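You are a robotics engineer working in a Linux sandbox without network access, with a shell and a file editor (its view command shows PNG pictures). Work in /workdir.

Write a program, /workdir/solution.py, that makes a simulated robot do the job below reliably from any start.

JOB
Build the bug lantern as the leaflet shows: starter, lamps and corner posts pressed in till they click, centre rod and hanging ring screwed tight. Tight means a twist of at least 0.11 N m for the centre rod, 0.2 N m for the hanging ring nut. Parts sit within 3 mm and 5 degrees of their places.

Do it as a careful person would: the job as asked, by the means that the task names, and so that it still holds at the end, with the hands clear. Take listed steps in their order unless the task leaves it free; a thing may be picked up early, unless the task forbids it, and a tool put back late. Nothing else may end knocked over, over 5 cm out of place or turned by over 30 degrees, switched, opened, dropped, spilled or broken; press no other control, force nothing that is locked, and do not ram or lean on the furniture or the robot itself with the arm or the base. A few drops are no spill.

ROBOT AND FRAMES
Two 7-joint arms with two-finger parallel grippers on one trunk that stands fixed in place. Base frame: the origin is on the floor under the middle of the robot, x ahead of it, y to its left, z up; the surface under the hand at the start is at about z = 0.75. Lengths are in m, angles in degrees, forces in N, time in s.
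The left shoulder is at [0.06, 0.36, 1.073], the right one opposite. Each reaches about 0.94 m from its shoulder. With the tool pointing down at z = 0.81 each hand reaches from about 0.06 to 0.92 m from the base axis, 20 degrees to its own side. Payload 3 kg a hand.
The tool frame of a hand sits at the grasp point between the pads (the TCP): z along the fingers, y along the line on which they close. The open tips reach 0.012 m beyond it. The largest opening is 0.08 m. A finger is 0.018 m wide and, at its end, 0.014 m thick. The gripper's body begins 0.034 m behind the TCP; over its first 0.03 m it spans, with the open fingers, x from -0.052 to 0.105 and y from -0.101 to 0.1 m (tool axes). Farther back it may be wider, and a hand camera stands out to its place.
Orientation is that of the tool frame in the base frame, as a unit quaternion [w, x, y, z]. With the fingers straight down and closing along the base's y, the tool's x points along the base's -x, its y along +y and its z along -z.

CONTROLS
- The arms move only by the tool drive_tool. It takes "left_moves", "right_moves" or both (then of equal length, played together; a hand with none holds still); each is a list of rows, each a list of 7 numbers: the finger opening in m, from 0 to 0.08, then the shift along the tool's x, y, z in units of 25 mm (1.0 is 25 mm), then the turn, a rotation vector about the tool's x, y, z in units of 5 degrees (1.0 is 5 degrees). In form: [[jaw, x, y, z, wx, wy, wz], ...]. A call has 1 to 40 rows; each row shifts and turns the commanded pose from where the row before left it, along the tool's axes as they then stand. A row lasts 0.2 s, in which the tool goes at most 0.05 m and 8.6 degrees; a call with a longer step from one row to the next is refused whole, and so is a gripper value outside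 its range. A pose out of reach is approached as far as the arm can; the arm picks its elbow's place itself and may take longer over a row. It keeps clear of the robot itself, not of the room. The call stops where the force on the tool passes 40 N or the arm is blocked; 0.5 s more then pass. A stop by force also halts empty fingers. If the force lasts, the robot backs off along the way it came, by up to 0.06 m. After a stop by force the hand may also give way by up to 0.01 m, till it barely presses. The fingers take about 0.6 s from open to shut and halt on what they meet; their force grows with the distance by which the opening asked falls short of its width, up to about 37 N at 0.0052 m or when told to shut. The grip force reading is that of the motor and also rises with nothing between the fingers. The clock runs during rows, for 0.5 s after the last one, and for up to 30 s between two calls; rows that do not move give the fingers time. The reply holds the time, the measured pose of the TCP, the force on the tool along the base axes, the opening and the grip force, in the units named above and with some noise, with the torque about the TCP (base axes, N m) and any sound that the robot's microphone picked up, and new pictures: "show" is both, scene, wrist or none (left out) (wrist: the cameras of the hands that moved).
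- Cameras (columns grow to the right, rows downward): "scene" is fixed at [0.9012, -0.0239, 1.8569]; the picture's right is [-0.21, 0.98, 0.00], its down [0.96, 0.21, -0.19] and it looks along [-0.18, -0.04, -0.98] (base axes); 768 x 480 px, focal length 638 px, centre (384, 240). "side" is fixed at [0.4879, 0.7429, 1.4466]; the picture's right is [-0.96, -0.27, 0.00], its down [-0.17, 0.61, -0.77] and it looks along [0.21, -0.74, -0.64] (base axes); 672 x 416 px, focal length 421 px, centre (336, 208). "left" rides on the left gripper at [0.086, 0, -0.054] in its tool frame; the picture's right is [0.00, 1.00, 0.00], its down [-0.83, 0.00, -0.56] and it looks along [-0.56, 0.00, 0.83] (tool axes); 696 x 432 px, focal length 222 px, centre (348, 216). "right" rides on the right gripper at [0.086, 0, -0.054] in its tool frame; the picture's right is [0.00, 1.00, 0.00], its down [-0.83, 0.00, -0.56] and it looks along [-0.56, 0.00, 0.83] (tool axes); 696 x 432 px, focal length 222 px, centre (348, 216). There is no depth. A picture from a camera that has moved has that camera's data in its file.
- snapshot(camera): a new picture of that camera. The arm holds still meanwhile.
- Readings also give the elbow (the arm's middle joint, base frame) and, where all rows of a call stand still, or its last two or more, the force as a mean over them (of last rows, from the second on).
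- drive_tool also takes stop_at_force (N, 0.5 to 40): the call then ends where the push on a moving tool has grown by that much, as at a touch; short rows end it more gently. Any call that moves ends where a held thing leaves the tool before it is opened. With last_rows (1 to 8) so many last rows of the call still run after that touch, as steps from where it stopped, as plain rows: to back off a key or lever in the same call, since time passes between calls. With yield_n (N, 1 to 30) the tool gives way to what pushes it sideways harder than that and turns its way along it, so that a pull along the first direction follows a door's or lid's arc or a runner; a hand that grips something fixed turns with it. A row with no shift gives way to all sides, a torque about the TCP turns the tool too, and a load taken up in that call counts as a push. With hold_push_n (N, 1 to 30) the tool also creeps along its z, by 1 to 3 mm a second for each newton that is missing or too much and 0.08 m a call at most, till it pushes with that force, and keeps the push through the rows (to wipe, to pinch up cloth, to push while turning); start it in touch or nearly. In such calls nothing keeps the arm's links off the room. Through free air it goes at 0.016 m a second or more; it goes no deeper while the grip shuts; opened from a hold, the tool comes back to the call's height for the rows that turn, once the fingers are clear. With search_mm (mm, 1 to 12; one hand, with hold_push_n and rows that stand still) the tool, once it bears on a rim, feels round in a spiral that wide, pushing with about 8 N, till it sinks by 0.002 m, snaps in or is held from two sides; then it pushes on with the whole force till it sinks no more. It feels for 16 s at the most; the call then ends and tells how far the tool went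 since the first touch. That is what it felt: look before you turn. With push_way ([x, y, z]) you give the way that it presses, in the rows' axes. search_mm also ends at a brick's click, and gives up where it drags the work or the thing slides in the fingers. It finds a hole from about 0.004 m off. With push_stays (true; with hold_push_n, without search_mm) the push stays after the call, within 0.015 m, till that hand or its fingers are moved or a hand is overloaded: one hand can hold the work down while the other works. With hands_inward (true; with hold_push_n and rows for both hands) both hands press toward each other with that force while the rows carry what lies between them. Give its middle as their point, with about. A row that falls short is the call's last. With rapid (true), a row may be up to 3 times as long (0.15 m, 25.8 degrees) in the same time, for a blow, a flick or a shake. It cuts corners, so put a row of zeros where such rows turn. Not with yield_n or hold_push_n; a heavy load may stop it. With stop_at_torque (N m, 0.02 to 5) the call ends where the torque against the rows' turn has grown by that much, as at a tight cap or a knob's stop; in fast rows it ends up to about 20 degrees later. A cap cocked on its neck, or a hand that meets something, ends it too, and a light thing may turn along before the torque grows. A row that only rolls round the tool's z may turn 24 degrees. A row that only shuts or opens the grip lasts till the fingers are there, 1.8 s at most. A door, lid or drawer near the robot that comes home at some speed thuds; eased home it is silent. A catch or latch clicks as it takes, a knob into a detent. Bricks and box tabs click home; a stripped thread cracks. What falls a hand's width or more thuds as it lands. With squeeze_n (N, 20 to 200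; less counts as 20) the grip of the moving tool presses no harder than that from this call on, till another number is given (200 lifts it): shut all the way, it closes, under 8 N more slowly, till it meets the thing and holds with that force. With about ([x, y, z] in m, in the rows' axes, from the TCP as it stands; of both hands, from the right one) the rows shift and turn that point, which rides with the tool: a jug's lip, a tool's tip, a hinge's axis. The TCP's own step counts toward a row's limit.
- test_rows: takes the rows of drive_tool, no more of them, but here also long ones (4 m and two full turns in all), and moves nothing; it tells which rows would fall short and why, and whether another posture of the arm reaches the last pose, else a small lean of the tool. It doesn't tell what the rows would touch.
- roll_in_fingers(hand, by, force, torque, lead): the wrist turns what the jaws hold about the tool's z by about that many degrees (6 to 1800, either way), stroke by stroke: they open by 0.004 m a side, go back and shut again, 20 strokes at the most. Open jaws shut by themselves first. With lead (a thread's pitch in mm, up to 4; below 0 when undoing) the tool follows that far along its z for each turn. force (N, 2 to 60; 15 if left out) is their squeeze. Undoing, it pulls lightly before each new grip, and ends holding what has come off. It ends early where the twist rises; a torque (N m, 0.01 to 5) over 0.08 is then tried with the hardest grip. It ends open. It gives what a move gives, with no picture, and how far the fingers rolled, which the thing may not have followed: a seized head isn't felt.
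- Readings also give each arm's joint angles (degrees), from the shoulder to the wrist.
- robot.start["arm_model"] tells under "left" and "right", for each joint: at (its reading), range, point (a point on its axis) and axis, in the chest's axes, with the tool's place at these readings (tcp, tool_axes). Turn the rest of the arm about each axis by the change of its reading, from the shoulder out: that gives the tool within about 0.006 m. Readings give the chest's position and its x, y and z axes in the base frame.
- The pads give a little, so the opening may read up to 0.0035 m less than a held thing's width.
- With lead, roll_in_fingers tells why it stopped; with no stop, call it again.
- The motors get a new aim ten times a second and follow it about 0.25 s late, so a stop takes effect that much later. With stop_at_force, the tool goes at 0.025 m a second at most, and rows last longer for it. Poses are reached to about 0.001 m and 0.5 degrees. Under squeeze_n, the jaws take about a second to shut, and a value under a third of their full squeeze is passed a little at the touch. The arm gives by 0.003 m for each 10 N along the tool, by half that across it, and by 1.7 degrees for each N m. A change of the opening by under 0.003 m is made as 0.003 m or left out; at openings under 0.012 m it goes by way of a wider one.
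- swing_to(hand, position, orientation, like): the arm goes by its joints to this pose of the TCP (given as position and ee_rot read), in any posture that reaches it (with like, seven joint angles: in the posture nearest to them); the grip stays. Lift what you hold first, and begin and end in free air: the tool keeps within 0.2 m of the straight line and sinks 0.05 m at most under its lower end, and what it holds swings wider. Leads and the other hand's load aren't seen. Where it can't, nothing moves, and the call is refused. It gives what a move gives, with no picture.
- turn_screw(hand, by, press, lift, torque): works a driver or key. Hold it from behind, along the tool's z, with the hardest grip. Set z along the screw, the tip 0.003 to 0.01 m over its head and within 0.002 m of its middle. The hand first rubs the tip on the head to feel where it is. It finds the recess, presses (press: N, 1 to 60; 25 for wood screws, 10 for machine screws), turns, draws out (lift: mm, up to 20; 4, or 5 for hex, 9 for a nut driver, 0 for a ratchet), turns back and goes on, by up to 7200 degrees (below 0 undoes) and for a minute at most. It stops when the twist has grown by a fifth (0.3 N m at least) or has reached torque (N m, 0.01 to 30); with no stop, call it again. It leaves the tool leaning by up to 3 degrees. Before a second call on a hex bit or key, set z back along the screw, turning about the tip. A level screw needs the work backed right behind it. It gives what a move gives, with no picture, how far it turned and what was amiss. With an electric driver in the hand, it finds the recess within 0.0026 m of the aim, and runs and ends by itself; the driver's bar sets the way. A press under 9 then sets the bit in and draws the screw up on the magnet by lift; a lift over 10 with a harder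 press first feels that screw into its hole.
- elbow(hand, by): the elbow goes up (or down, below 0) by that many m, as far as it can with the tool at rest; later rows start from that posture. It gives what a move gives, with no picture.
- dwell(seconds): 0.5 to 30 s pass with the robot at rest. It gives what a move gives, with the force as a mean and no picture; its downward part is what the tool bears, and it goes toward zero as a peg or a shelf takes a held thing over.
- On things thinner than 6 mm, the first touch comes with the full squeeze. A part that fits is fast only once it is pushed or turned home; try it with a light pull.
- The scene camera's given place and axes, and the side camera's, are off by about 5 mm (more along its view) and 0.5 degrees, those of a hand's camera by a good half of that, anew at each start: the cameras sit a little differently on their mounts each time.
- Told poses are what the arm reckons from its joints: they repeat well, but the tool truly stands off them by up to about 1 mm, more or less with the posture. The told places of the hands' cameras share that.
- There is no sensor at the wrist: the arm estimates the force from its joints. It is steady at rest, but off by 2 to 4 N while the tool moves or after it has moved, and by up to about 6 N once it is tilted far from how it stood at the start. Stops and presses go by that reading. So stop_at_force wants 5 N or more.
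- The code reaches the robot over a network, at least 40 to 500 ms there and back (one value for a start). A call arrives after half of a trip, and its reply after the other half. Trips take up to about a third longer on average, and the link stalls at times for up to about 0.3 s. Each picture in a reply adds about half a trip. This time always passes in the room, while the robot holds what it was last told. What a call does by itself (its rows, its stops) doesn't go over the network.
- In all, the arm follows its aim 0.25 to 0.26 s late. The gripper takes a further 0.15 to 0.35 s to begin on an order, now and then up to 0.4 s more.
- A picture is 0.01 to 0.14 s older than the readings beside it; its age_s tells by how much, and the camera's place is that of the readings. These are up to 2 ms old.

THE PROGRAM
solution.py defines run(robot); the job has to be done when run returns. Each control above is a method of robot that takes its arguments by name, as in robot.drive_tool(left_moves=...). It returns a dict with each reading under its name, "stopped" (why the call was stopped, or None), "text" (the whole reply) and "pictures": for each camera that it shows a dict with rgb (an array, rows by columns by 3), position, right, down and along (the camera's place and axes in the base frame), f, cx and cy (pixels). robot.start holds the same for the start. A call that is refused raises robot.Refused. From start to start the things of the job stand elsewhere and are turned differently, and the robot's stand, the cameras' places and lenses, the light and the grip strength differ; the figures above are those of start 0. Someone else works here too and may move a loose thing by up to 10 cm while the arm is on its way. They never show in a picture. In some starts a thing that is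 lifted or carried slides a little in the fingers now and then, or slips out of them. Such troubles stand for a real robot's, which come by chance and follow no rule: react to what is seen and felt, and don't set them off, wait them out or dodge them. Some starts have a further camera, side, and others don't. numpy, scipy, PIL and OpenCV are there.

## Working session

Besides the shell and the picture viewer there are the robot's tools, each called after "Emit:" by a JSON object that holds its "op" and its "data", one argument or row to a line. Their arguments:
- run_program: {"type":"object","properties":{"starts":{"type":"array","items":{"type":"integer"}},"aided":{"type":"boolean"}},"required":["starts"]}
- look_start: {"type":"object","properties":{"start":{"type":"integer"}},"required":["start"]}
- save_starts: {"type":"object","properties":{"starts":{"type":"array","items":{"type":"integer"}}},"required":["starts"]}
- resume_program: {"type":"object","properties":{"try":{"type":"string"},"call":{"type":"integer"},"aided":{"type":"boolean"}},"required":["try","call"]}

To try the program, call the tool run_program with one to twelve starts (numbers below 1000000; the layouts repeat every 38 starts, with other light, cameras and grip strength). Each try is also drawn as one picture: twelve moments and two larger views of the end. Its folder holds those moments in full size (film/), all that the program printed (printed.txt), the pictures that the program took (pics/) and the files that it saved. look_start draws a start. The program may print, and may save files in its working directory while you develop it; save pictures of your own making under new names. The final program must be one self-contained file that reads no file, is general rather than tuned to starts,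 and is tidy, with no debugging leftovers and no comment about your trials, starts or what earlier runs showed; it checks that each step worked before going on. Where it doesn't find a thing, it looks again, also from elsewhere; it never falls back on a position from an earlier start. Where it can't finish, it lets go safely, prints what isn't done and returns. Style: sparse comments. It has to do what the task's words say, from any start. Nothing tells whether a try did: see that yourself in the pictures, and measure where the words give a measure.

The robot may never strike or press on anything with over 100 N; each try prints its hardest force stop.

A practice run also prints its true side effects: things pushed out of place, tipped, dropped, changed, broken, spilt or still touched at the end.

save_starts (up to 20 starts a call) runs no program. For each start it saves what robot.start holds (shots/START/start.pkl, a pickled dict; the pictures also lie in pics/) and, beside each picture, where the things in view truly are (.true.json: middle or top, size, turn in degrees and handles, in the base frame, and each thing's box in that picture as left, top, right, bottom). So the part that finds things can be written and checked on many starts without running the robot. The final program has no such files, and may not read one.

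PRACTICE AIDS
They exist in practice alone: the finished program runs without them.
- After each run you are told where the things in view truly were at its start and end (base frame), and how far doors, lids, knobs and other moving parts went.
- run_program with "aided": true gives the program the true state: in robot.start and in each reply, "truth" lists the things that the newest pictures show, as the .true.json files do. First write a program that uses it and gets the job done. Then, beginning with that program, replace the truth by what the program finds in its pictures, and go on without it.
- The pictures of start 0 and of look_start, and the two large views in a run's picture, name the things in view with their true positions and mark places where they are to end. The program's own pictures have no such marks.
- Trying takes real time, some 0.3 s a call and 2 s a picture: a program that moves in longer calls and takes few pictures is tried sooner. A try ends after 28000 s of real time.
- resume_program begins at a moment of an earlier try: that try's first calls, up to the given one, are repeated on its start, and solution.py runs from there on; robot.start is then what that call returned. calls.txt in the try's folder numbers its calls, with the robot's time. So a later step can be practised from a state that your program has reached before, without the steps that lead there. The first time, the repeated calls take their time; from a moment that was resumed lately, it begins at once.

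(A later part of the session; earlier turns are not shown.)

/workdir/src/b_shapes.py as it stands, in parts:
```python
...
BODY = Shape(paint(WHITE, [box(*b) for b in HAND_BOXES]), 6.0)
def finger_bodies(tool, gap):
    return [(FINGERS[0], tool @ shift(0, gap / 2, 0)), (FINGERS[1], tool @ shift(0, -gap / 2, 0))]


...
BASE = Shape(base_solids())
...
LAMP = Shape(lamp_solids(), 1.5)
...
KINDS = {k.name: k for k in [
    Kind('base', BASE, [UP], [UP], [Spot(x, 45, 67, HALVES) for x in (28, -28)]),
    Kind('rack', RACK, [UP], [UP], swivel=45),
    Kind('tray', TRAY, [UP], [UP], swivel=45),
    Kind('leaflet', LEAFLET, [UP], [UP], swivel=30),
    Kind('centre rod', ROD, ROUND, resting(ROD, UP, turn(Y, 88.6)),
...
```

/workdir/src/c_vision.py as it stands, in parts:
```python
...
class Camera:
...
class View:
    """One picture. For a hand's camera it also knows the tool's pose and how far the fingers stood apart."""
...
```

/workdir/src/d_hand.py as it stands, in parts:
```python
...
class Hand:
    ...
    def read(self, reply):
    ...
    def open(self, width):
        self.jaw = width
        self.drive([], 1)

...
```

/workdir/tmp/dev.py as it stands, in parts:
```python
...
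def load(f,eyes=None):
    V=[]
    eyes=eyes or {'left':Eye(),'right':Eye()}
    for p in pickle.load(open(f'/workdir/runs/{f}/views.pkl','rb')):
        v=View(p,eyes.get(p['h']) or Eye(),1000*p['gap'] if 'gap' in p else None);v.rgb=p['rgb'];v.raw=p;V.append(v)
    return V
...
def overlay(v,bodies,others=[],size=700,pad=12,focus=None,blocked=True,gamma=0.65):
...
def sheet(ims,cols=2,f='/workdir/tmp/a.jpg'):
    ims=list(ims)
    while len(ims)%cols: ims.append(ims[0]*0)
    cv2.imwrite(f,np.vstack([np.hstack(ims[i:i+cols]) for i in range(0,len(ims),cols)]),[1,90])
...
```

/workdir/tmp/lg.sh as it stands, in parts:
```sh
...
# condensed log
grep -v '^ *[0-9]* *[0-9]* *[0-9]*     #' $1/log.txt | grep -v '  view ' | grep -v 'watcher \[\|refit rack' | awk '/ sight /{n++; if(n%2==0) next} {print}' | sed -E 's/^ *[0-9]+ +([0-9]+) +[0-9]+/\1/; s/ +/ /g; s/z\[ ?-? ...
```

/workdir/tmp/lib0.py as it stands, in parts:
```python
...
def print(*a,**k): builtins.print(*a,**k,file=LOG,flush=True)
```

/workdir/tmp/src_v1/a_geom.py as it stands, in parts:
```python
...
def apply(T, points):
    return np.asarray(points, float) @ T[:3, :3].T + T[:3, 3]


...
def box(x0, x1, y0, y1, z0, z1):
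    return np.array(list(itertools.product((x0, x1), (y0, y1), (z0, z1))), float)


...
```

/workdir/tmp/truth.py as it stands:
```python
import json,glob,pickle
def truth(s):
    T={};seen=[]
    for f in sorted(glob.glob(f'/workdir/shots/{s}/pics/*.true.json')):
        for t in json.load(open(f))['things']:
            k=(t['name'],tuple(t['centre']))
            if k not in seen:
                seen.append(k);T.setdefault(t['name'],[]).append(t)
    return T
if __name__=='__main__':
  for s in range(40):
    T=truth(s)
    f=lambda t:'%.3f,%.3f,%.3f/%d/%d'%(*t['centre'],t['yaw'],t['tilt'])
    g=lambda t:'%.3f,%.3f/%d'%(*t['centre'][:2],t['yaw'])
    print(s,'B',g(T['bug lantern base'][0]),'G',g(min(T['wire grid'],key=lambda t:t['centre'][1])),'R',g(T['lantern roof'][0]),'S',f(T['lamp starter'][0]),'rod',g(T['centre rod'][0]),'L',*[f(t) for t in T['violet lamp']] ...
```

View /workdir/runs/010_start309/film.png

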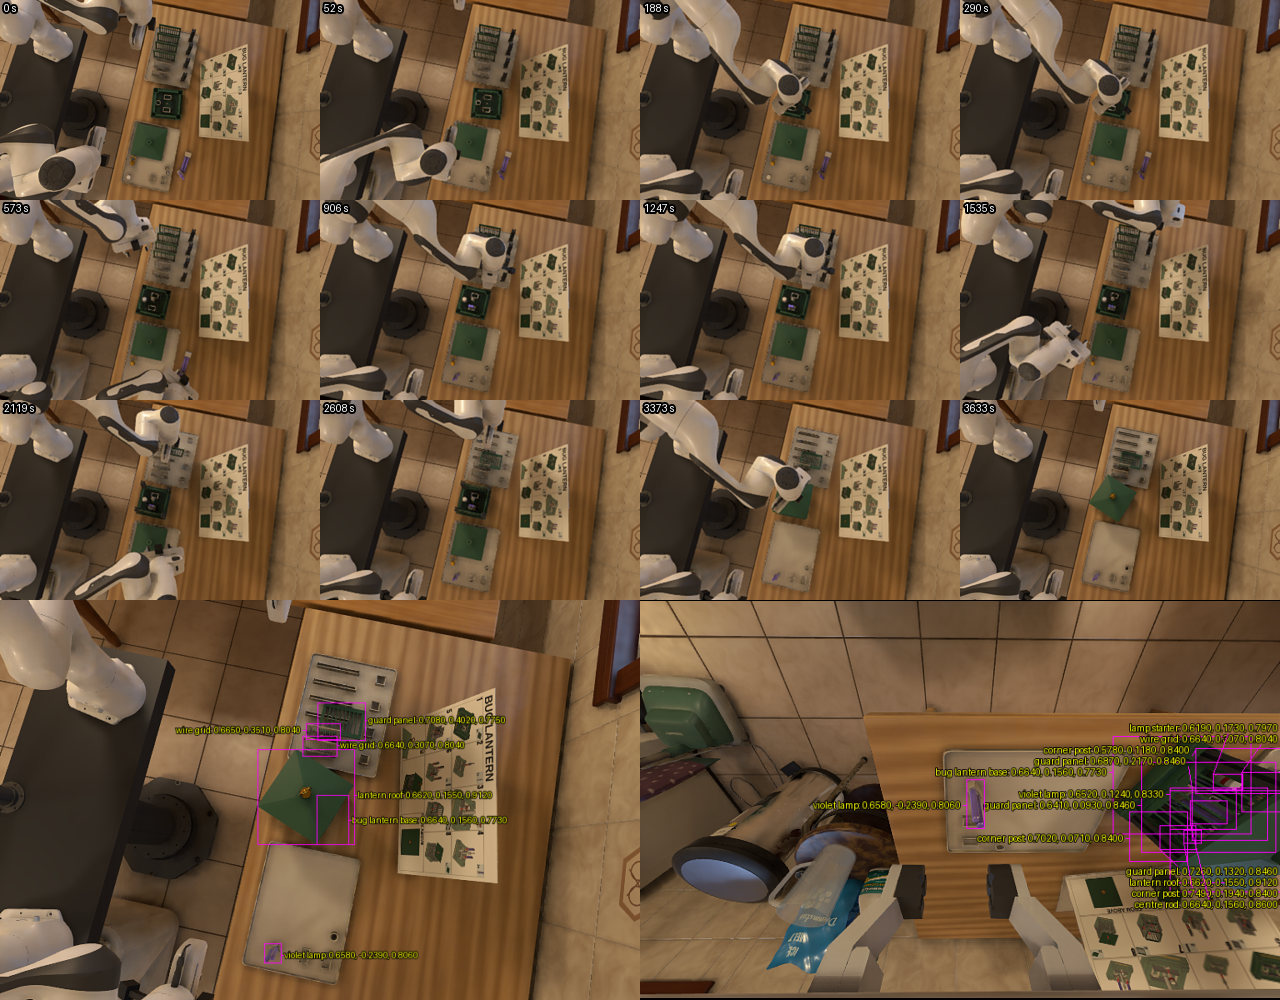

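```bash
cd /workdir; awk '/PICK roof/{p=1} p' runs/010_start309/log.txt | grep -v '  view ' | sed -E 's/^ *[0-9]+ +([0-9]+) +[0-9]+/\1/; s/ +/ /g; s/z\[ ?-?[01] -?[01] 100\]//; s/ q \[[^]]*\]//' | awk '/PLACE hanging/{p=1} p' | cut -c1-200 | head -130
```

```text
3329 PLACE hanging ring right [ 0. 0. 190.] early 0 cost 8.1 lean 45 room 2.3 [ 21. 57. 17. 57. 33. 70. -102.]
3335 #1519 r drive 26 [668.8 145.9 970.8] F [-1.5, -1.1, -0.6] T [0.22, -0.4, 0.01] gap 22.8/33 {'right_mean force': [-2.03, -1.28, -0.93]}
3340 #1520 l drive 16 [547.8 354.2 948.8] F [0.4, -0.9, 0.5] T [0.17, 0.01, 0.13] gap 79.4/0 {'left_mean force': [0.34, -0.83, 0.26]}
3340 refit base 0.66 [659.9 153.9 749.5]  yaw -90.1 ERR [-3.1 1.9 -1.5] tilt 0.2/0 yaw -90.1/-90.0
3340 watcher [ 2. 2.9 0.3 -0. -0. 0.2] 0.97
3340 sight 0.62 [ 1.2 0.4 0.4 0.1 0.5 -0.6] 
3340 sight 0.64 [ 0.5 1. 2.4 -1. -3.7 0.3] 
3340 line up [ -3.5 -0.3 -19.2] 0.6
3344 #1523 r drive 3 [665. 145.2 960.1] F [-1.7, -1.3, -0.2] T [0.06, -0.5, -0.05] gap 22.8/33 {'right_mean force': [-1.91, -1.34, -0.47]}
3344 refit base 1.07 [658.5 153.7 748.8]  yaw -90.2 ERR [-4.4 1.7 -2.2] tilt 0.1/0 yaw -90.2/-90.0
3344 watcher [ 1.8 4.1 0.8 -0. -0. 0.1] 0.94
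3344 sight 0.54 [ 0.1 0.6 -0.3 -0.3 0.6 0.2] 
3344 sight 0.53 [ 1.3 -0.1 -0.6 0.7 0.6 -0.8] 
3344 line up [-1. 1.3 -8.9] 0.4
3347 #1526 r drive 3 [663.6 147. 958.6] F [-1.3, -2.3, -0.5] T [0.38, -0.49, -0.03] gap 22.8/33 {'right_mean force': [-1.37, -2.31, -0.53]}
3349 #1527 r drive 1 {'stop_at_force': 6} [664. 147.4 951.7] F [-3.0, -1.9, 4.0] T [0.26, -0.3, -0.05] gap 22.8/34 
3349 lowered 1.1
3352 #1528 r drive 13 [657.5 143.9 949.5] F [3.8, -3.3, 6.4] T [0.12, -0.08, 0.29] gap 22.8/32 
3354 #1529 r drive 1 [657.6 143.9 949.4] F [0.4, -1.6, 2.2] T [0.06, 0.04, 0.32] gap 29.6/0 {'right_mean force': [0.63, -1.64, 2.21]}
3356 #1530 r drive 4 [656.1 145.2 992.3] F [-1.3, -0.6, 2.2] T [0.13, -0.15, -0.01] gap 29.6/0 {'right_mean force': [-0.82, -0.94, 2.57]}
3356 DONE hanging ring q 0.58 [ 2.1 -4.1 -3.3 -0.7 -0.6 8.5] 
3356 PICK hanging ring left spot(0,45,w4.4) at [ 0. 0. 45.] along [ 0. -0. -100.] x [ 0. 100. 0.] skew 0 cost 1.2 lean 0 [ 19. 20. -0. 105. 0. 55. -11.]
3362 #1533 r drive 16 [ 540.8 -271.2 1040.1] F [0.2, 0.1, 1.0] T [0.04, -0.21, 0.16] gap 29.6/0 
3366 #1534 l drive 12 [ 658.3 153.6 1039. ] F [0.9, -0.1, 0.6] T [-0.12, 0.1, 0.07] gap 79.4/0 {'left_mean force': [0.73, 0.2, 0.33]}
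3366 refit base 0.89 [659.7 156.7 748.8]  yaw -89.6 ERR [-4.3 3.7 -2.2] tilt 0.1/0 yaw -89.6/-90.0
3366 #1536 test every row is in reach
3369 #1537 l drive 1 [ 658.3 153.6 1039.1] F [1.3, -0.1, 0.3] T [-0.14, 0.15, 0.07] gap 16.3/0 {'left_mean force': [1.1, -0.09, 0.4]}
3370 #1538 l drive 1 [ 660.3 157.5 1029.5] F [1.4, -0.7, 0.5] T [0.07, 0.15, 0.16] gap 16.3/0 
3373 #1539 l drive 2 {'stop_at_force': 8} [659.3 155.8 982.8] F [0.1, 0.5, 1.3] T [-0.06, 0.11, 0.14] gap 16.3/0 
3375 #1540 l drive 1 [659.3 155.1 983.1] F [-1.7, -0.7, -0.2] T [-0.02, 0.18, 0.0] gap 4.2/33 {'left_mean force': [-1.05, -0.14, 0.18]}
3379 #1541 l drive 8 {'stop_at_torque': 0.25} [661.6 152.6 984.8] F [5.6, -6.7, 0.9] T [-0.21, -0.18, 0.1] gap 4.2/33 
3380 #1542 l drive 3 [661.5 152.6 984.7] F [5.4, -6.4, 0.7] T [-0.19, -0.11, 0.09] gap 4.2/33 {'left_mean force': [5.36, -6.6, 0.9]}
3382 #1543 l drive 1 [661.5 152.4 985.2] F [-0.9, -3.2, 0.1] T [0.16, 0.11, -0.01] gap 14.4/1 {'left_mean force': [0.87, -3.55, -1.24]}
3384 #1544 l drive 3 [661.4 152.4 985.1] F [-0.6, -3.0, 0.3] T [0.15, 0.15, 0.0] gap 14.4/0 {'left_mean force': [-0.75, -3.11, 0.12]}
3384 STROKE 1 turned 179.5 False twist 0.090
3386 #1545 l drive 1 [661.4 152.4 985.1] F [-0.5, -2.3, -0.6] T [0.17, 0.12, 0.0] gap 44.5/0 {'left_mean force': [-0.53, -2.5, -0.26]}
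3388 #1546 l drive 8 [659.9 156.4 983.3] F [0.8, 0.2, -0.2] T [-0.1, 0.11, 0.12] gap 44.5/0 
3390 #1547 l drive 1 [659.2 154.9 982.4] F [1.3, -0.5, 0.1] T [0.11, 0.23, 0.1] gap 44.5/0 
3391 #1548 l drive 1 [657.1 151.5 982.2] F [-4.3, -5.4, 1.4] T [0.03, 0.11, 0.06] gap 4.2/33 {'left_mean force': [-2.0, -3.33, 0.84]}
3395 #1549 l drive 8 {'stop_at_torque': 0.25} [658.7 152.8 982. ] F [-2.8, -4.5, 0.2] T [-0.18, -0.19, 0.21] gap 4.2/33 
3396 #1550 l drive 3 [658.7 152.8 981.9] F [-2.5, -4.7, 0.2] T [-0.17, -0.15, 0.21] gap 4.2/33 {'left_mean force': [-2.57, -4.85, 0.19]}
3398 #1551 l drive 1 [658.8 153. 982.4] F [0.0, -0.6, -0.6] T [-0.01, 0.11, 0.09] gap 14.4/0 {'left_mean force': [0.01, -1.42, -0.95]}
3400 #1552 l drive 3 [658.7 152.9 982.2] F [0.0, -0.5, -0.2] T [-0.01, 0.09, 0.09] gap 14.4/0 {'left_mean force': [0.07, -0.61, -0.45]}
3400 STROKE 2 turned 179.8 False twist 0.120
3402 #1553 l drive 1 [658.7 152.9 982.3] F [0.1, -0.7, -0.4] T [0.01, 0.09, 0.09] gap 44.5/0 {'left_mean force': [0.08, -0.58, -0.44]}
3404 #1554 l drive 8 [659.9 154.6 982.7] F [-0.1, -0.3, -0.3] T [-0.02, 0.1, 0.02] gap 44.5/0 
3405 #1555 l drive 1 [659. 155. 982.5] F [0.8, 1.3, 0.8] T [-0.02, 0.07, 0.13] gap 44.5/0 
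3407 #1556 l drive 1 [657.4 152.3 982. ] F [-2.5, -5.5, 0.9] T [0.04, 0.16, 0.16] gap 4.2/33 {'left_mean force': [-1.26, -2.07, 0.98]}
3410 #1557 l drive 8 {'stop_at_torque': 0.25} [656.9 153.4 981.8] F [-5.3, -5.6, 0.0] T [0.15, 0.04, 0.03] gap 4.2/33 
3411 #1558 l drive 3 [657. 153.4 981.8] F [-5.3, -5.4, 0.3] T [0.13, 0.03, 0.03] gap 4.2/33 {'left_mean force': [-5.33, -5.42, 0.16]}
3413 #1559 l drive 1 [657.1 153.8 981.7] F [1.2, -1.1, -0.5] T [-0.02, 0.13, 0.15] gap 14.4/0 {'left_mean force': [-1.28, -0.66, -0.7]}
3415 #1560 l drive 3 [657.1 153.7 981.7] F [1.0, -1.1, -0.7] T [-0.01, 0.12, 0.15] gap 14.4/0 {'left_mean force': [0.93, -1.1, -0.6]}
3415 STROKE 3 turned 179.9 False twist -0.120
3416 #1561 l drive 1 [657.1 153.7 981.7] F [0.9, -1.2, -0.7] T [-0.01, 0.11, 0.15] gap 44.5/0 {'left_mean force': [0.94, -1.09, -0.59]}
3419 #1562 l drive 8 [659.6 155.9 982. ] F [-0.9, 0.5, 1.2] T [-0.12, -0.05, 0.06] gap 44.5/0 
3420 #1563 l drive 1 [658.3 154.2 981.4] F [0.6, -0.4, 0.1] T [-0.02, 0.15, 0.08] gap 44.5/0 
3422 #1564 l drive 1 [657.4 152.3 981.6] F [-3.8, -1.8, -1.1] T [-0.18, 0.06, 0.01] gap 4.2/33 {'left_mean force': [-1.97, -1.13, -0.71]}
3426 #1565 l drive 8 {'stop_at_torque': 0.25} [657.1 154.4 982.5] F [-6.1, -0.5, 3.3] T [-0.06, 0.08, 0.17] gap 4.2/33 
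3428 #1566 l drive 3 [657.1 154.4 982.5] F [-6.5, -0.2, 3.2] T [-0.06, 0.11, 0.16] gap 4.2/33 {'left_mean force': [-6.44, -0.35, 3.35]}
3430 #1567 l drive 1 [656.9 154.7 982.1] F [-0.2, -0.5, -0.3] T [-0.01, 0.01, 0.08] gap 14.4/0 {'left_mean force': [-1.53, -0.48, 0.28]}
3432 #1568 l drive 3 [656.9 154.7 982.1] F [-0.5, -0.5, -0.2] T [-0.02, -0.03, 0.08] gap 14.4/0 {'left_mean force': [-0.2, -0.41, -0.32]}
3432 STROKE 4 turned 180.0 False twist 0.080
3432 SCREW height 184.6 q 0.56 base ERR [ 4.7 2.7 -2.2] tilt 0.1/0 yaw -89.6/-97.0
3435 #1571 l drive 1 [656.9 154.7 982.1] F [-0.2, -0.5, -0.2] T [-0.02, 0.01, 0.08] gap 44.5/0 {'left_mean force': [-0.24, -0.41, -0.35]}
3437 #1572 l drive 8 [658.2 154.4 981.7] F [-1.1, 0.0, 0.1] T [-0.06, 0.0, 0.0] gap 44.5/0 
3439 #1573 l drive 1 [659.5 155.3 980.7] F [-0.3, -0.7, 0.0] T [0.04, 0.03, 0.05] gap 44.5/0 
3440 #1574 l drive 1 [658.1 152.4 980.3] F [-1.5, -4.1, -0.4] T [-0.08, 0.08, 0.13] gap 4.2/33 {'left_mean force': [-0.96, -2.26, -0.34]}
3443 #1575 l drive 8 {'stop_at_torque': 0.25} [658.5 155.8 982.4] F [-6.6, 1.7, 2.7] T [0.03, 0.08, 0.22] gap 4.2/33 
3445 #1576 l drive 3 [658.2 155.7 982.3] F [-7.1, 1.6, 3.4] T [0.1, 0.02, 0.17] gap 4.2/33 {'left_mean force': [-7.13, 1.64, 3.33]}
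3447 #1577 l drive 1 [657.2 155.8 981.8] F [-0.1, 0.1, 0.2] T [-0.06, 0.12, 0.08] gap 14.4/0 {'left_mean force': [-1.07, 0.17, 0.5]}
3448 #1578 l drive 3 [657.2 155.9 981.8] F [0.1, 0.1, 0.4] T [-0.05, 0.14, 0.07] gap 14.4/0 {'left_mean force': [-0.11, 0.09, 0.33]}
3448 STROKE 5 turned 179.6 False twist 0.100
3450 #1579 l drive 1 [657.2 155.9 981.8] F [-0.3, -0.2, 0.2] T [-0.03, 0.09, 0.07] gap 44.5/0 {'left_mean force': [-0.12, 0.07, 0.33]}
3453 #1580 l drive 8 [659.6 155.2 981.2] F [2.1, 0.0, -1.1] T [-0.03, 0.33, 0.07] gap 44.5/0 
3454 #1581 l drive 1 [659.7 155.2 980.1] F [-1.0, -0.2, 0.0] T [-0.05, -0.01, 0.14] gap 44.5/0 
3456 #1582 l drive 1 [658.7 152.9 980.1] F [-1.9, -3.6, 0.0] T [0.01, 0.12, 0.14] gap 4.2/33 {'left_mean force': [-1.51, -2.6, 0.16]}
3458 #1583 l drive 8 {'stop_at_torque': 0.25} [658.1 157.1 982.5] F [-5.0, 3.8, 4.9] T [0.06, 0.01, 0.05] gap 4.2/33 
3460 #1584 l drive 3 [658.1 157.1 982.5] F [-4.6, 3.5, 4.9] T [0.05, 0.02, 0.08] gap 4.2/33 {'left_mean force': [-4.81, 3.62, 4.99]}
3462 #1585 l drive 1 [657. 157.5 982.4] F [0.5, -0.8, 0.6] T [-0.09, 0.19, 0.11] gap 14.4/0 {'left_mean force': [-0.74, -0.45, 0.3]}
3464 #1586 l drive 3 [657. 157.6 982.4] F [0.4, -0.7, 0.4] T [-0.08, 0.18, 0.11] gap 14.4/0 {'left_mean force': [0.37, -0.78, 0.46]}
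3464 STROKE 6 turned 179.5 False twist -0.030
3466 #1587 l drive 1 [657. 157.6 982.4] F [0.4, -0.7, 0.7] T [-0.07, 0.18, 0.1] gap 44.5/0 {'left_mean force': [0.37, -0.79, 0.47]}
3468 #1588 l drive 8 [659. 155.2 979.8] F [0.0, -1.1, -0.8] T [0.13, 0.09, 0.15] gap 44.5/0 
3469 #1589 l drive 1 [659.4 155.3 981.1] F [1.8, -1.9, -1.2] T [0.1, 0.18, 0.03] gap 44.5/0 
3471 #1590 l drive 1 [658.7 153.8 980.9] F [0.0, -2.8, -0.7] T [-0.09, 0.17, 0.09] gap 4.2/33 {'left_mean force': [0.91, -2.65, -1.07]}
3474 #1591 l drive 8 {'stop_at_torque': 0.25} [658.7 158.4 983.6] F [-5.7, 3.6, 5.4] T [0.14, 0.14, 0.13] gap 4.2/33 
3476 #1592 l drive 3 [658.8 158.4 983.6] F [-5.5, 3.5, 6.2] T [0.09, 0.03, 0.1] gap 4.2/34 {'left_mean force': [-5.51, 3.46, 6.07]}
3478 #1593 l drive 1 [657.3 159.3 982.9] F [0.3, -1.8, -0.6] T [0.12, 0.13, 0.05] gap 14.4/0 {'left_mean force': [-1.38, -1.79, 0.22]}
3480 #1594 l drive 3 [657.3 159.3 982.9] F [0.5, -2.0, -0.6] T [0.14, 0.16, 0.07] gap 14.4/0 {'left_mean force': [0.38, -1.92, -0.65]}
3480 STROKE 7 turned 179.9 False twist 0.030
3481 #1595 l drive 1 [657.3 159.3 982.9] F [0.3, -1.9, -0.6] T [0.13, 0.15, 0.07] gap 44.5/0 {'left_mean force': [0.35, -1.92, -0.65]}
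3484 #1596 l drive 8 [659.8 155.6 980.3] F [-0.7, 0.1, 0.1] T [-0.15, 0.0, 0.04] gap 44.5/0 
3485 #1597 l drive 1 [659.3 154.4 980.3] F [0.1, -1.1, -1.3] T [0.15, 0.06, 0.06] gap 44.5/0 
3488 #1598 l drive 1 [659.2 154.4 980.1] F [-0.6, -0.8, 0.0] T [0.13, 0.05, 0.1] gap 4.2/33 {'left_mean force': [-0.63, -0.74, -0.17]}
3491 #1599 l drive 8 {'stop_at_torque': 0.25} [658.8 158.3 983.5] F [-4.0, 7.4, 6.8] T [-0.1, 0.02, 0.25] gap 4.2/33 
3492 #1600 l drive 3 [658.8 158.5 983.3] F [-4.3, 8.0, 7.0] T [-0.12, 0.02, 0.26] gap 4.2/33 {'left_mean force': [-4.33, 7.97, 6.96]}
3495 #1601 l drive 1 [658.3 161.3 982.4] F [0.0, -0.1, -0.4] T [0.0, 0.1, 0.05] gap 14.4/0 {'left_mean force': [-0.66, 1.2, -0.44]}
3496 #1602 l drive 3 [658.3 161.3 982.3] F [0.1, -0.2, -0.3] T [0.01, 0.12, 0.06] gap 14.4/0 {'left_mean force': [-0.01, -0.14, -0.46]}
3496 STROKE 8 turned 179.9 False twist 0.200
3496 SCREW height 181.5 q 0.56 base ERR [ 0.7 -5.3 -2.2] tilt 0.1/0 yaw -89.6/-104.0
3499 #1605 l drive 1 [658.3 161.3 982.3] F [0.0, -0.3, -0.4] T [0.02, 0.07, 0.06] gap 44.5/0 {'left_mean force': [0.02, -0.13, -0.47]}
3502 #1606 l drive 8 [659.2 154.8 979.6] F [1.2, 0.2, -0.2] T [0.02, 0.21, 0.13] gap 44.5/0 
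3503 #1607 l drive 1 [659.2 154.7 979.7] F [0.0, 0.0, -0.3] T [0.07, 0.04, 0.02] gap 44.5/0 
3505 #1608 l drive 1 [660.9 158. 980. ] F [5.4, 3.2, 1.0] T [0.1, 0.11, 0.07] gap 4.2/33 {'left_mean force': [3.12, 1.82, 0.51]}
3508 #1609 l drive 8 {'stop_at_torque': 0.25} [658.7 158.7 981.7] F [-5.1, 7.8, 5.4] T [0.16, 0.19, 0.18] gap 4.2/33 
3510 #1610 l drive 3 [658.5 159.2 981.4] F [-5.1, 8.2, 4.2] T [0.1, 0.17, 0.18] gap 4.2/33 {'left_mean force': [-5.12, 7.93, 4.13]}
3512 #1611 l drive 1 [658.1 161.5 980.1] F [0.0, -0.1, -0.2] T [0.01, 0.1, 0.19] gap 14.4/0 {'left_mean force': [-0.74, 1.06, -0.61]}
3514 #1612 l drive 3 [658.1 161.5 980.1] F [-0.1, -0.3, -0.2] T [0.02, 0.09, 0.2] gap 14.4/0 {'left_mean force': [-0.08, -0.35, -0.11]}
3514 STROKE 9 turned 180.0 False twist -0.020
3516 #1613 l drive 1 [658.1 161.5 980.1] F [0.0, -0.2, -0.2] T [0.02, 0.1, 0.19] gap 44.5/0 {'left_mean force': [-0.06, -0.35, -0.13]}
3518 #1614 l drive 8 [659. 155. 979.] F [-0.5, -0.6, 0.6] T [0.12, 0.07, 0.08] gap 44.5/0 
3519 #1615 l drive 1 [659.1 154.8 979.2] F [1.1, -1.3, 1.7] T [0.15, 0.25, 0.19] gap 44.5/0 
3522 #1616 l drive 1 [661.3 157.8 980.4] F [6.4, 4.0, 1.6] T [0.03, 0.24, 0.04] gap 4.2/33 {'left_mean force': [4.87, 2.3, 1.6]}
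3525 #1617 l drive 8 {'stop_at_torque': 0.25} [660.6 158.3 979.1] F [3.8, 5.1, -0.3] T [0.15, 0.31, 0.16] gap 4.2/33 
3526 #1618 l drive 3 [660.6 158.2 979.2] F [3.9, 5.1, -0.4] T [0.13, 0.34, 0.14] gap 4.2/34 {'left_mean force': [3.85, 5.14, -0.35]}
3528 #1619 l drive 1 [660.6 157.9 979.1] F [1.5, 1.0, 0.4] T [-0.16, 0.24, 0.07] gap 14.4/0 {'left_mean force': [1.31, 1.4, -0.54]}
3530 #1620 l drive 3 [660.6 158. 979. ] F [1.7, 1.0, 0.2] T [-0.17, 0.28, 0.07] gap 14.4/0 {'left_mean force': [1.4, 1.0, 0.39]}
3530 STROKE 10 turned 179.7 False twist 0.070
3532 #1621 l drive 1 [660.6 158. 979. ] F [1.6, 1.0, 0.4] T [-0.17, 0.28, 0.08] gap 44.5/0 {'left_mean force': [1.4, 1.02, 0.38]}
3534 #1622 l drive 8 [659.5 154.9 980. ] F [-0.1, -1.5, -0.4] T [0.12, 0.18, 0.01] gap 44.5/0 
3535 #1623 l drive 1 [659.7 155. 978.9] F [0.2, -1.0, 0.3] T [0.09, 0.12, 0.12] gap 44.5/0 
3538 #1624 l drive 1 [661.2 158.3 979.5] F [2.5, 3.9, 0.9] T [-0.07, -0.03, 0.1] gap 4.6/33 {'left_mean force': [1.99, 2.55, 0.64]}
3540 #1625 l drive 8 {'stop_at_torque': 0.25} [661.6 157.9 979.3] F [5.8, 3.3, 0.8] T [-0.02, -0.02, 0.1] gap 4.6/33 
3542 #1626 l drive 3 [661.8 158. 979.2] F [6.9, 3.3, 1.4] T [-0.09, 0.07, 0.13] gap 4.6/33 {'left_mean force': [6.91, 3.09, 1.44]}
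3544 #1627 l drive 1 [662.8 158.3 978.5] F [0.2, 0.0, 0.1] T [-0.1, 0.02, 0.08] gap 14.4/0 {'left_mean force': [1.53, -1.05, -0.6]}
3546 #1628 l drive 3 [662.8 158.2 978.4] F [0.3, -0.2, -0.1] T [-0.11, 0.02, 0.09] gap 14.4/0 {'left_mean force': [0.37, -0.18, 0.01]}
3546 STROKE 11 turned 179.9 False twist 0.040
3548 #1629 l drive 1 [662.8 158.2 978.4] F [0.4, -0.2, -0.1] T [-0.07, 0.06, 0.1] gap 44.5/0 {'left_mean force': [0.37, -0.18, -0.01]}
3550 #1630 l drive 8 [659.1 155.5 978.4] F [0.1, -0.2, -0.1] T [0.07, 0.02, 0.15] gap 44.5/0 
3551 #1631 l drive 1 [659.6 154.5 979.2] F [0.0, 0.3, -1.7] T [-0.02, 0.1, 0.04] gap 44.5/0 
```

```bash
cd /workdir; cat > tmp/lf.sh <<'EOF'
#!/bin/bash
# full log between sim times $2 and $3
awk -v a=$2 -v b=$3 '$2>=a && $2<=b' $1/log.txt | sed -E "s/^ *[0-9]+ +([0-9]+) +[0-9]+/\1/; s/ +/ /g; s/z\[ ?-?[01] -?[01] 100\]//; s/\{'(left|right)_mean force': [^}]*\}//; s/stop_at_//" | { if [ -z "$5" ]; then sed -E 's/ q \[[^]]*\]//'; else cat; fi; } | cut -c1-${4:-170}
EOF
chmod +x tmp/lf.sh; tmp/lf.sh runs/010_start305 126 182; echo; tmp/lf.sh runs/010_start309 65 117; echo; tmp/lf.sh runs/010_start309 3545 3640 | grep -v 'drive 1 \|drive 3 '; grep -h "heard" runs/010*/log.txt | grep -o "'heard': [^,}]*" | sort | uniq -c
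```

```text
126 #28 r drive 14 [ 540.7 -327.3 1039.6] F [-0.5, 2.0, 0.4] T [-0.27, -0.06, -0.03] gap 80.0/0 
126 seek tray 0.88 [ 699.9 -177. 750.1] z[ -2 1 100] yaw -0.2 
126 refit tray 0.79 [ 699.7 -177. 750.1]  yaw 0.2 
126 seek leaflet 0.30 [890.7 129. 752.1] z[ -1 -4 100] yaw 4.3 
126 seek roof 1.48 [ 658.1 -122.1 753.8]  yaw 0.1 ERR [ 1.2 1.8 -0.2] tilt 0.4/0 yaw 0.1/90.0
126 refit roof 1.33 [ 658.2 -121.9 754. ]  yaw 0.2 ERR [ 1.2 2.1 -0. ] tilt 0.0/0 yaw 0.2/90.0
126 seek lamp 1.33 [ 808. -380.6 758.5] z[-100 -9 -4] yaw 55.7 ERR [ 0.7 1.8 -1.4] tilt 92.1/92 yaw 55.7/-175.0
126 refit lamp 1.23 [ 807.6 -380. 759.4] z[-100 -9 -3] yaw 5.6 ERR [ 0.3 2.5 -0.5] tilt 92.0/92 yaw 5.6/-175.0
126 seek lamp 1.30 [ 896.1 -257. 761.1] z[-13 99 -4] yaw -110.8 ERR [-0.6 2. 1.2] tilt 92.2/92 yaw -110.8/97.0
126 refit lamp 1.39 [ 896.8 -256.9 759.7] z[-13 99 -3] yaw -83.0 ERR [ 0.1 2.1 -0.2] tilt 92.0/92 yaw -83.0/97.0
126 seek starter 1.32 [ 610.7 -300.6 752. ] z[ 1 -2 100] yaw -95.2 ERR [ 0.8 2.1 -2. ] tilt 1.1/0 yaw -95.2/0.0
126 refit starter 1.19 [ 610.9 -300.3 753.4]  yaw -97.5 ERR [ 0.9 2.7 -0.6] tilt 0.0/0 yaw -97.5/0.0
126 seek hanging ring 1.13 [ 806. -106.6 766.3] z[ 29 -96 -5] yaw 145.0 
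126 refit hanging ring 1.06 [ 806.3 -106.6 765.8] z[ 27 -96 0] yaw 113.0 
126 PICK base left spot(28,45,w67) at [28. 0. 45.] along [ -0. 0. -100.] x [-100. 0. -0.] skew 0 cost 1.5 lean 0 [ 24. 51. -0. 84. -0. 46. -68.]
161 #29 l drive 23 [716.3 66.8 849.5] F [-1.2, -1.4, 0.5] T [-0.1, 0.12, -0.01] gap 80.0/0 
161 view 12 left
161 refit base 0.20 [709.9 93.9 749.9]  yaw -91.7 ERR [61.9 -8.1 -1.1] tilt 0.1/0 yaw -91.7/-91.0
161 refit base 0.26 [703.7 96.8 750. ]  yaw -94.2 ERR [55.7 -5.2 -1. ] tilt 0.1/0 yaw -94.2/-91.0
168 #31 l drive 21 [ 539.2 521.9 1038.9] F [0.0, -0.8, -0.3] T [-0.11, 0.11, 0.02] gap 80.0/0 
172 #32 r drive 17 [674.7 23.9 989.8] F [-0.5, 2.6, -0.8] T [-0.4, -0.09, 0.14] gap 80.0/0 
172 view 13 right
175 #34 r drive 6 [634.9 79.3 990.8] F [-0.8, 2.0, -1.9] T [-0.24, 0.1, -0.08] gap 80.0/0 
175 view 14 right
175 seek base 1.18 [648.6 103.7 748.6]  yaw -91.6 ERR [ 0.4 1.9 -2.4] tilt 0.7/0 yaw -91.6/-91.0
175 refit base 1.15 [648.1 103.7 749.7]  yaw -91.5 ERR [ 0.1 1.8 -1.3] tilt 0.0/0 yaw -91.5/-91.0
175 SETBACK: the base had moved
180 #36 l drive 2 [ 539.1 521.6 1039.3] F [0.0, -0.8, -1.2] T [-0.08, 0.05, 0.12] gap 80.0/0 
181 #37 r drive 2 [635. 79.3 990.7] F [-1.1, 1.9, -1.9] T [-0.23, 0.07, -0.08] gap 80.0/0 
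181 PICK centre rod right spot(0,134,w5) at [ 0. -0. 134.] along [ 0. 0. -100.] x [-87. 50. 0.] skew 0 cost 4.6 lean 0 [11. 48. -0. 74. -0. 58. 40.]

65 #28 r drive 14 [ 542.3 -265. 1042.6] F [0.2, -1.6, 1.4] T [0.21, -0.1, 0.32] gap 80.2/0 
65 seek tray 0.86 [ 707.4 -128.6 751.2]  yaw 0.1 
65 refit tray 0.75 [ 708.3 -130.2 749.8]  yaw 0.3 
65 seek leaflet 0.61 [915.9 191.2 750.3] z[ -3 -1 100] yaw 8.9 
65 refit leaflet 0.57 [915.1 191.4 751. ]  yaw 8.8 
65 seek roof 1.16 [684.1 -61.3 755.4] z[ 1 -2 100] yaw -179.9 ERR [-0.7 0.3 1.4] tilt 1.3/0 yaw -179.9/0.0
65 refit roof 1.11 [684.4 -61.5 753.9]  yaw 180.0 ERR [-0.6 0.5 -0.1] tilt 0.0/0 yaw 180.0/0.0
65 seek lamp 1.38 [901.7 -72.6 758.3] z[-13 -99 -3] yaw 126.5 ERR [-0.3 0.4 -1.2] tilt 91.6/92 yaw 126.5/-97.0
65 refit lamp 1.33 [900.5 -72.5 759.5] z[-12 -99 -3] yaw 83.2 ERR [-1.1 0.4 -0.3] tilt 92.0/92 yaw 83.2/-97.0
65 seek lamp 1.23 [ 876.4 -185.4 750.2]  yaw -117.9 ERR [-1.2 0.5 0.7] tilt 0.4/0 yaw -117.9/-118.0
65 refit lamp 1.22 [ 876.8 -185.6 750.1]  yaw -118.3 ERR [-1.2 0.4 0.6] tilt 0.0/0 yaw -118.3/-118.0
65 seek starter 1.36 [ 618.9 -254.8 752.5]  yaw -46.8 ERR [-1.1 0.2 -1.5] tilt 0.2/0 yaw -46.8/0.0
65 refit starter 1.28 [ 618.8 -254.2 753.6]  yaw -47.7 ERR [-1.2 0.8 -0.4] tilt 0.0/0 yaw -47.7/0.0
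65 seek hanging ring 1.10 [ 621.3 -195.9 765.5] z[-9 99 -4] yaw -111.8 
65 refit hanging ring 1.09 [ 621.1 -195. 766.1] z[-10 100 0] yaw -111.7 
65 PICK base left spot(28,45,w67) at [28. 0. 45.] along [ -0. 0. -100.] x [-100. 0. -0.] skew 0 cost 1.5 lean 0 [ 19. 50. 0. 84. 0. 46. -65.]
100 #29 l drive 23 [738.9 128.5 848.2] F [-1.1, 0.3, -0.2] T [-0.07, 0.07, 0.06] gap 80.2/0 
100 view 12 left
100 refit base 0.96 [735.9 156.3 749.5]  yaw -83.4 ERR [-0.1 -0.7 -1.5] tilt 0.0/0 yaw -83.4/-83.0
100 #31 test every row is in reach
103 #32 l drive 1 [738.9 128.5 848.4] F [-1.0, 0.4, 0.1] T [-0.07, 0.09, 0.06] gap 80.2/0 
105 #33 l drive 1 [739.3 128.4 839.7] F [-0.3, -0.2, -0.5] T [-0.13, 0.02, 0.04] gap 80.2/0 
107 #34 l drive 2 {'force': 8} [739.2 129.3 794.4] F [-0.1, -1.5, 1.5] T [0.21, 0.15, 0.07] gap 80.2/0 
110 #35 l drive 1 [738.4 129.1 794.2] F [-1.9, 0.9, 0.9] T [-0.22, -0.65, 0.33] gap 67.6/34 
112 #36 l drive 8 [661.7 123.1 792. ] F [5.2, -0.6, -0.7] T [-0.05, 0.37, -0.2] gap 68.0/33 
114 #37 l drive 1 [661.5 122.4 794.2] F [0.1, -0.9, -1.0] T [0.1, 0.08, 0.05] gap 73.0/0 
116 #38 l drive 4 [661. 122. 854.5] F [-0.4, -0.2, -1.2] T [-0.01, 0.03, -0.06] gap 73.0/0 
116 view 13 left
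116 refit base 0.93 [661.8 150.4 749.6]  yaw -91.1 ERR [-0.2 -0.6 -1.4] tilt 0.0/0 yaw -91.1/-91.0
116 PICK centre rod right spot(0,134,w5) at [ -0. 0. 134.] along [ -0. 0. -100.] x [-100. 0. -0.] skew 0 cost 6.8 lean 0 [14. 52. 0. 66. 0. 62. 14.]

3546 STROKE 11 turned 179.9 False twist 0.040
3550 #1630 l drive 8 [659.1 155.5 978.4] F [0.1, -0.2, -0.1] T [0.07, 0.02, 0.15] gap 44.5/0 
3556 #1633 l drive 8 {'torque': 0.25} [662.2 156.1 980.2] F [6.5, 0.7, 0.9] T [-0.01, -0.09, 0.2] gap 4.6/33 
3562 STROKE 12 turned 179.9 False twist 0.060
3562 view 391 left
3562 view 392 right
3562 SCREW height 179.2 q 0.59 base ERR [-5.3 0.7 -2.2] tilt 0.1/0 yaw -89.6/-111.0
3568 #1640 l drive 8 [659.3 154.4 979.4] F [0.3, -1.3, 0.1] T [0.25, 0.18, 0.02] gap 44.5/0 
3573 #1643 l drive 8 {'torque': 0.25} [663.9 159.3 979.8] F [4.7, 1.8, -3.0] T [0.14, -0.07, 0.17] gap 4.6/33 stopped in row 4 (left hand): the torque grew by the amount 
3578 STROKE 13 turned 75.0 True twist 0.010
3581 #1648 l drive 5 {'torque': 0.25} [664.7 159.4 979.4] F [-0.1, -0.6, 0.8] T [0.04, 0.08, 0.16] gap 4.6/33 stopped in row 2 (left hand): the torque grew by the amount 
3586 STROKE 13 turned 3.2 True twist -0.110
3589 #1653 l drive 5 {'torque': 0.25} [665.6 159. 979.4] F [1.0, 0.0, 0.6] T [-0.02, -0.04, 0.04] gap 4.6/33 stopped in row 3 (left hand): the torque grew by the amount a
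3594 STROKE 13 turned 16.4 True twist -0.110
3596 #1658 l drive 4 {'torque': 0.25} [665.9 158.8 979.4] F [-0.5, 0.2, -1.0] T [-0.15, -0.13, 0.02] gap 4.6/33 stopped in row 2 (left hand): the torque grew by the amoun
3601 STROKE 13 turned 4.9 True twist -0.060
3603 view 393 left
3603 view 394 right
3603 SCREW height 180.3 q 0.60 base ERR [-4.3 0.7 -2.2] tilt 0.1/0 yaw -89.6/-111.0
3619 #1666 l roll_ 0 {'by': 90, 'force': 60, 'torque': 0.26, 'lead': 1} [666.1 158.5 979.4] F [0.0, -0.4, -0.1] T [-0.03, 0.0, 0.15] gap 11.4/0 the twist at the wrist ros
3619 the twist at the wrist rose to the torque asked for
3619 view 395 left
3619 view 396 right
3619 SCREW height 180.0 q 0.56 base ERR [-4.3 0.7 -2.2] tilt 0.1/0 yaw -89.6/-111.0
3624 #1670 l drive 4 [ 665.9 157.9 1024.3] F [0.9, -0.7, -0.7] T [0.11, 0.12, -0.01] gap 10.3/0 
3624 view 397 left
3624 view 398 right
3624 DONE hanging ring q 0.27 [-2.7 -2.7 5.9 -0.5 -0.2 0.9] 
3631 #1673 l drive 23 [ 539.9 570.5 1039.3] F [0.2, -1.7, 0.4] T [0.16, -0.01, 0.02] gap 10.3/0 
3633 FINISHED
     26 'heard': 'snap'
      1 'heard': 'thud
      1 'heard': 'thud'
```

```bash
cd /workdir; cat tmp/dev.py; ls tmp | head -80; tmp/lf.sh runs/010_start305 604 641 200 | grep -v 'sight\|watcher'
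```

```text
import sys,pickle,glob,time
for _f in sorted(glob.glob('/workdir/src/[a-f]_*.py')): exec(compile(open(_f).read(),_f,'exec'))
np.set_printoptions(precision=2,suppress=True,linewidth=200)
class Eye:
    def __init__(s,t=(0,0,0),r=(0,0,0)): s.mount=MOUNT@twist(np.r_[t,r]);s.wood=None
def load(f,eyes=None):
    V=[]
    eyes=eyes or {'left':Eye(),'right':Eye()}
    for p in pickle.load(open(f'/workdir/runs/{f}/views.pkl','rb')):
        v=View(p,eyes.get(p['h']) or Eye(),1000*p['gap'] if 'gap' in p else None);v.rgb=p['rgb'];v.raw=p;V.append(v)
    return V
def E3(): return {'left':Eye([1.09,-0.14,5.56],[-0.015,0.305,-0.06]),'right':Eye([1.63,5.13,2.2],[-0.16,0.316,0.095])}
def overlay(v,bodies,others=[],size=700,pad=12,focus=None,blocked=True,gamma=0.65):
    P=[]
    for i,(s,T) in enumerate(bodies):
        e,st,w=outline(v,s,T,[b for j,b in enumerate(bodies) if j!=i]+others+(v.blockers if blocked else []),3000)
        if len(e): P.append(np.c_[v.project(apply(T,e[:,0])),w])
    P=np.vstack(P) if P else np.array([[348,216,1.]])
    Q=P[:,:2] if focus is None else v.project(focus)
    c=(Q.min(0)+Q.max(0))/2;r=(Q.max(0)-Q.min(0)).max()/2+pad;k=size/2/r
    M=np.array([[k,0,size/2-k*c[0]],[0,k,size/2-k*c[1]]])
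    im=cv2.warpAffine(v.rgb[:,:,::-1],M,(size,size),flags=cv2.INTER_CUBIC);im=(255*(im/255.)**gamma).astype(np.uint8)
    for x,y,w in P:
        q=M@[x,y,1];cv2.circle(im,(int(q[0]*8),int(q[1]*8)),9,(0,0,255) if w>0.9 else (255,0,255) if w>0.5 else (255,255,0),-1,cv2.LINE_AA,3)
    return im
def sheet(ims,cols=2,f='/workdir/tmp/a.jpg'):
    ims=list(ims)
    while len(ims)%cols: ims.append(ims[0]*0)
    cv2.imwrite(f,np.vstack([np.hstack(ims[i:i+cols]) for i in range(0,len(ims),cols)]),[1,90])
def at(x,y,z,yaw=0): return shift(x,y,z)@turn(Z,yaw)
import truth as tr
SH={'bug lantern base':BASE,'guard panel':PANEL,'wire grid':GRID,'lantern roof':ROOF,'corner post':POST,'violet lamp':LAMP,'lamp starter':STARTER,'centre rod':ROD}
def true_pose(t):
    h=t['size'][2]*500;T=at(*np.array(t['centre'])*1000,t['yaw'])
    return T@turn(Y,t['tilt'])@shift(0,0,-h)
def true_world(s):
    Tr=tr.truth(s);W={k:[true_pose(t) for t in v] for k,v in Tr.items()}
    g=min(W['wire grid'],key=lambda T:T[1,3]);p=max(W['corner post'],key=lambda T:T[1,3]);W['rack']=[g@inv(RACK_SLOTS['wire grid'][0])];W['tray']=[W['centre rod'][0]@inv(ROD_SLOT)]
    return W
SH.update(rack=RACK,tray=TRAY)
def start_views(s,cal=True):
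    d=pickle.load(open(f'/workdir/shots/{s}/start.pkl','rb'));V={}
    for h,p in d['pictures'].items():
        v=V[h]=View(p,Eye(),80 if h in('left','right') else None);v.rgb=p['rgb']
        if v.gap and cal:
            T,q,H=fit(PAIR80,v.tool,[v],[],[3,3,3,.1,.1,.1],about=v.camera,blocked=False);v.source.mount=inv(T)@v.camera
    return d,V
PAIR80=finger_pair(80)
a.jpg
a.png
b.jpg
ba.py
build.sh
c.py
dev.py
dims.py
geo.py
kin.py
lampsonly.py
lf.sh
lg.sh
lib0.py
m0.jpg
m12.jpg
m24.jpg
m36.jpg
mock
mock.py
mont.py
o1.txt
o2.txt
pl.py
prof
ring0.pkl
ring1.pkl
ring19.pkl
ring2.pkl
ring21.pkl
ring26.pkl
ring28.pkl
ring29.pkl
ring3.pkl
ring36.pkl
ring4.pkl
ring5.pkl
show.py
solution_old_experiment.py
src_v1
t1.py
t10.py
t11.py
t12.py
t13.py
t14.py
t2.py
t3.py
t4.py
t5.py
t6.py
t7.py
t8.py
t9.py
truth.py
604 #272 r drive 1 [ 740.7 -386.8 765.8] F [-0.2, 1.2, -0.1] T [-0.27, 0.02, -0.04] gap 24.7/32 
604 PLACE lamp right [34. 0. 30.] early 0 cost 9.5 lean 60 room 5.6 [ -3. 52. 39. 98. 65. 29. -128.]
612 #273 r drive 31 [643.4 63.3 875.2] F [1.8, 2.3, -0.5] T [-0.35, 0.4, 0.38] gap 24.5/32 
612 view 41 right
612 view 42 left
612 refit base 0.84 [646.6 107.5 749. ]  yaw -91.6 ERR [-0.5 3.5 -2. ] tilt 0.1/0 yaw -91.6/-92.0
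612 line up [ 0.9 -1.1 -29.6] 2.0
615 #276 r drive 3 [644.4 62.3 867.3] F [1.5, 1.2, 0.7] T [-0.31, 0.33, 0.3] gap 24.5/32 
615 view 43 right
615 view 44 left
615 refit base 0.92 [646.5 106.7 749.1]  yaw -91.7 ERR [-0.6 2.6 -1.9] tilt 0.2/0 yaw -91.7/-92.0
615 line up [ -0.3 -1.4 -21.5] 0.5
619 #279 r drive 3 [644.1 61.1 865.9] F [0.7, 1.5, 0.5] T [-0.29, 0.45, 0.25] gap 24.5/32 
620 #280 r drive 1 {'force': 6} [644.4 61.2 858. ] F [1.3, 0.9, 0.8] T [-0.2, 0.56, 0.21] gap 24.7/32 stopped in row 1 (right hand): the force on the tool changed by as much as was asked; the commande
622 #281 r drive 1 {'force': 6} [644.4 61.5 857.8] F [0.7, 2.1, 1.1] T [-0.46, 0.33, 0.2] gap 24.7/32 stopped in row 1 (right hand): the force on the tool changed by as much as was asked; the commande
622 lowered 12.5
624 #282 r drive 3 [644.3 61.4 866.6] F [0.3, 2.4, -0.3] T [-0.21, 0.23, 0.14] gap 24.7/32 
624 view 45 right
624 view 46 left
624 refit base 0.90 [646.6 106.7 749.3]  yaw -91.7 ERR [-0.4 2.6 -1.7] tilt 0.2/0 yaw -91.7/-92.0
624 line up [ 0.1 -0.8 -21.2] 1.9
627 #285 r drive 3 [645. 60.6 866.3] F [0.6, 3.1, 0.0] T [-0.26, 0.41, 0.23] gap 24.7/32 
629 #286 r drive 1 {'force': 6} [644.9 62.5 857.6] F [0.9, 2.0, -0.5] T [-0.13, 0.49, 0.32] gap 24.7/32 stopped in row 1 (right hand): the force on the tool changed by as much as was asked; the comman
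630 #287 r drive 1 {'force': 6} [644.9 61.9 857.7] F [2.3, 2.4, 0.1] T [-0.32, 0.47, 0.37] gap 24.7/32 stopped in row 1 (right hand): the force on the tool changed by as much as was asked; the command
630 lowered 12.7
632 #288 r drive 3 [645.5 61.4 866.2] F [-0.6, 1.5, -0.8] T [-0.07, 0.29, 0.16] gap 24.7/32 
632 view 47 right
632 view 48 left
632 refit base 0.81 [646.5 106.7 749.3]  yaw -91.8 ERR [-0.5 2.6 -1.7] tilt 0.3/0 yaw -91.8/-92.0
632 line up [ -0.9 -1. -21.2] 1.2
636 #291 r drive 3 [643.9 60. 865.7] F [-0.2, 1.6, 0.6] T [-0.25, 0.31, 0.0] gap 24.7/32 
637 #292 r drive 1 {'force': 6} [645.1 60.8 857.4] F [0.7, 0.6, 1.0] T [-0.1, 0.35, 0.28] gap 24.5/32 stopped in row 1 (right hand): the force on the tool changed by as much as was asked; the commande
639 #293 r drive 1 {'force': 6} [645.3 60.7 857.4] F [-0.2, 1.9, 0.4] T [-0.14, 0.3, 0.21] gap 24.5/32 stopped in row 1 (right hand): the force on the tool changed by as much as was asked; the command
639 lowered 12.7
640 #294 r drive 3 [646.1 60.9 865.3] F [-0.3, 1.3, -0.1] T [-0.27, 0.14, 0.23] gap 24.5/32 
640 view 49 right
640 view 50 left
640 refit base 0.88 [646.6 106.8 749.4]  yaw -91.8 ERR [-0.4 2.7 -1.6] tilt 0.3/0 yaw -91.8/-92.0
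640 line up [ -1.7 -0.6 -20.7] 2.1
```

```bash
cd /workdir; cat > tmp/rv.py <<'EOF'
exec(open('/workdir/tmp/dev.py').read())
import os
TRUE_NAMES = {'base': 'bug lantern base', 'roof': 'lantern roof', 'starter': 'lamp starter', 'lamp': 'violet lamp'}
class Run:
    def __init__(s, name):
        s.f = open(f'/workdir/runs/{name}/views.pkl', 'rb'); s.rec = []; s.name = name
        while True:
            try: s.rec.append(pickle.load(s.f))
            except Exception: break
        s.cams = {h: Camera() for h in ('left', 'right')}
        for r in s.rec: s.cams[r['hand']].mount, s.cams[r['hand']].wood = r['mount'], r['wood']
    def __len__(s): return len(s.rec)
    def view(s, i):
        r = s.rec[i]; p = dict(r['pic']); p['rgb'] = cv2.imdecode(np.frombuffer(p['rgb'], np.uint8), 1)
        v = View(p, s.cams[r['hand']], r['gap']); v.rgb = p['rgb']; v.rec = r; v.i = i
        v.blockers += [(BODY, r['other'][0])] + finger_bodies(*r['other'])
        return v
    def state(s, i): return s.rec[i]['state']
    def bodies(s, i, skip=()): return [(KINDS[n].shape, T) for k, (n, T, h) in enumerate(s.state(i)) if T is not None and k not in skip]
    def held(s, i):
        return next(((k, n, T) for k, (n, T, h) in enumerate(s.state(i)) if h in ('left', 'right')), None)
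    def truth(s, i, name, near=None):
        ts = [t for t in s.rec[i]['truth'] or [] if t['name'] == TRUE_NAMES.get(name, name)]
        if not ts: return None
        return ts[0] if near is None else min(ts, key=lambda t: np.linalg.norm(1000*np.array(t['centre']) - near))
def raw(v, size=(696, 432)): return (255*(v.rgb[:, :, ::-1]/255.)**0.75).astype(np.uint8)
EOF
cat > tmp/t20.py <<'EOF'
exec(open('/workdir/tmp/rv.py').read())
R=Run('010_start305')
print(R.rec[45]['truth'][:2]); print(R.rec[45]['pic'].keys(), R.rec[45]['pic']['position'])
ims=[]
for i in (45,46):
    v=R.view(i);k,n,T=R.held(i);B=R.state(i)[0][1]
    ims.append(overlay(v,[(LAMP,T),(BASE,B)],R.bodies(i,(0,k)),focus=apply(B,box(14,54,-22,22,30,70)),size=640))
    ims.append(cv2.resize(raw(v),(640,397)))
sheet([np.vstack(ims[:2]),np.vstack(ims[2:])])
EOF
OMP_NUM_THREADS=1 python3 tmp/t20.py
```

```text
[{'name': 'bug lantern base', 'centre': [0.647, 0.104, 0.773], 'size': [0.164, 0.164, 0.046], 'yaw': -92.0, 'tilt': 0, 'foot_top_z': [0.75, 0.796]}, {'name': 'guard panel', 'centre': [0.668, 0.508, 0.806], 'size': [0.12, 0.003, 0.104], 'yaw': 0.0, 'tilt': 0, 'foot_top_z': [0.754, 0.858]}]
dict_keys(['position', 'right', 'down', 'along', 'f', 'cx', 'cy', 'age_s', 'rgb']) [ 0.64 -0.03  0.82]
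```

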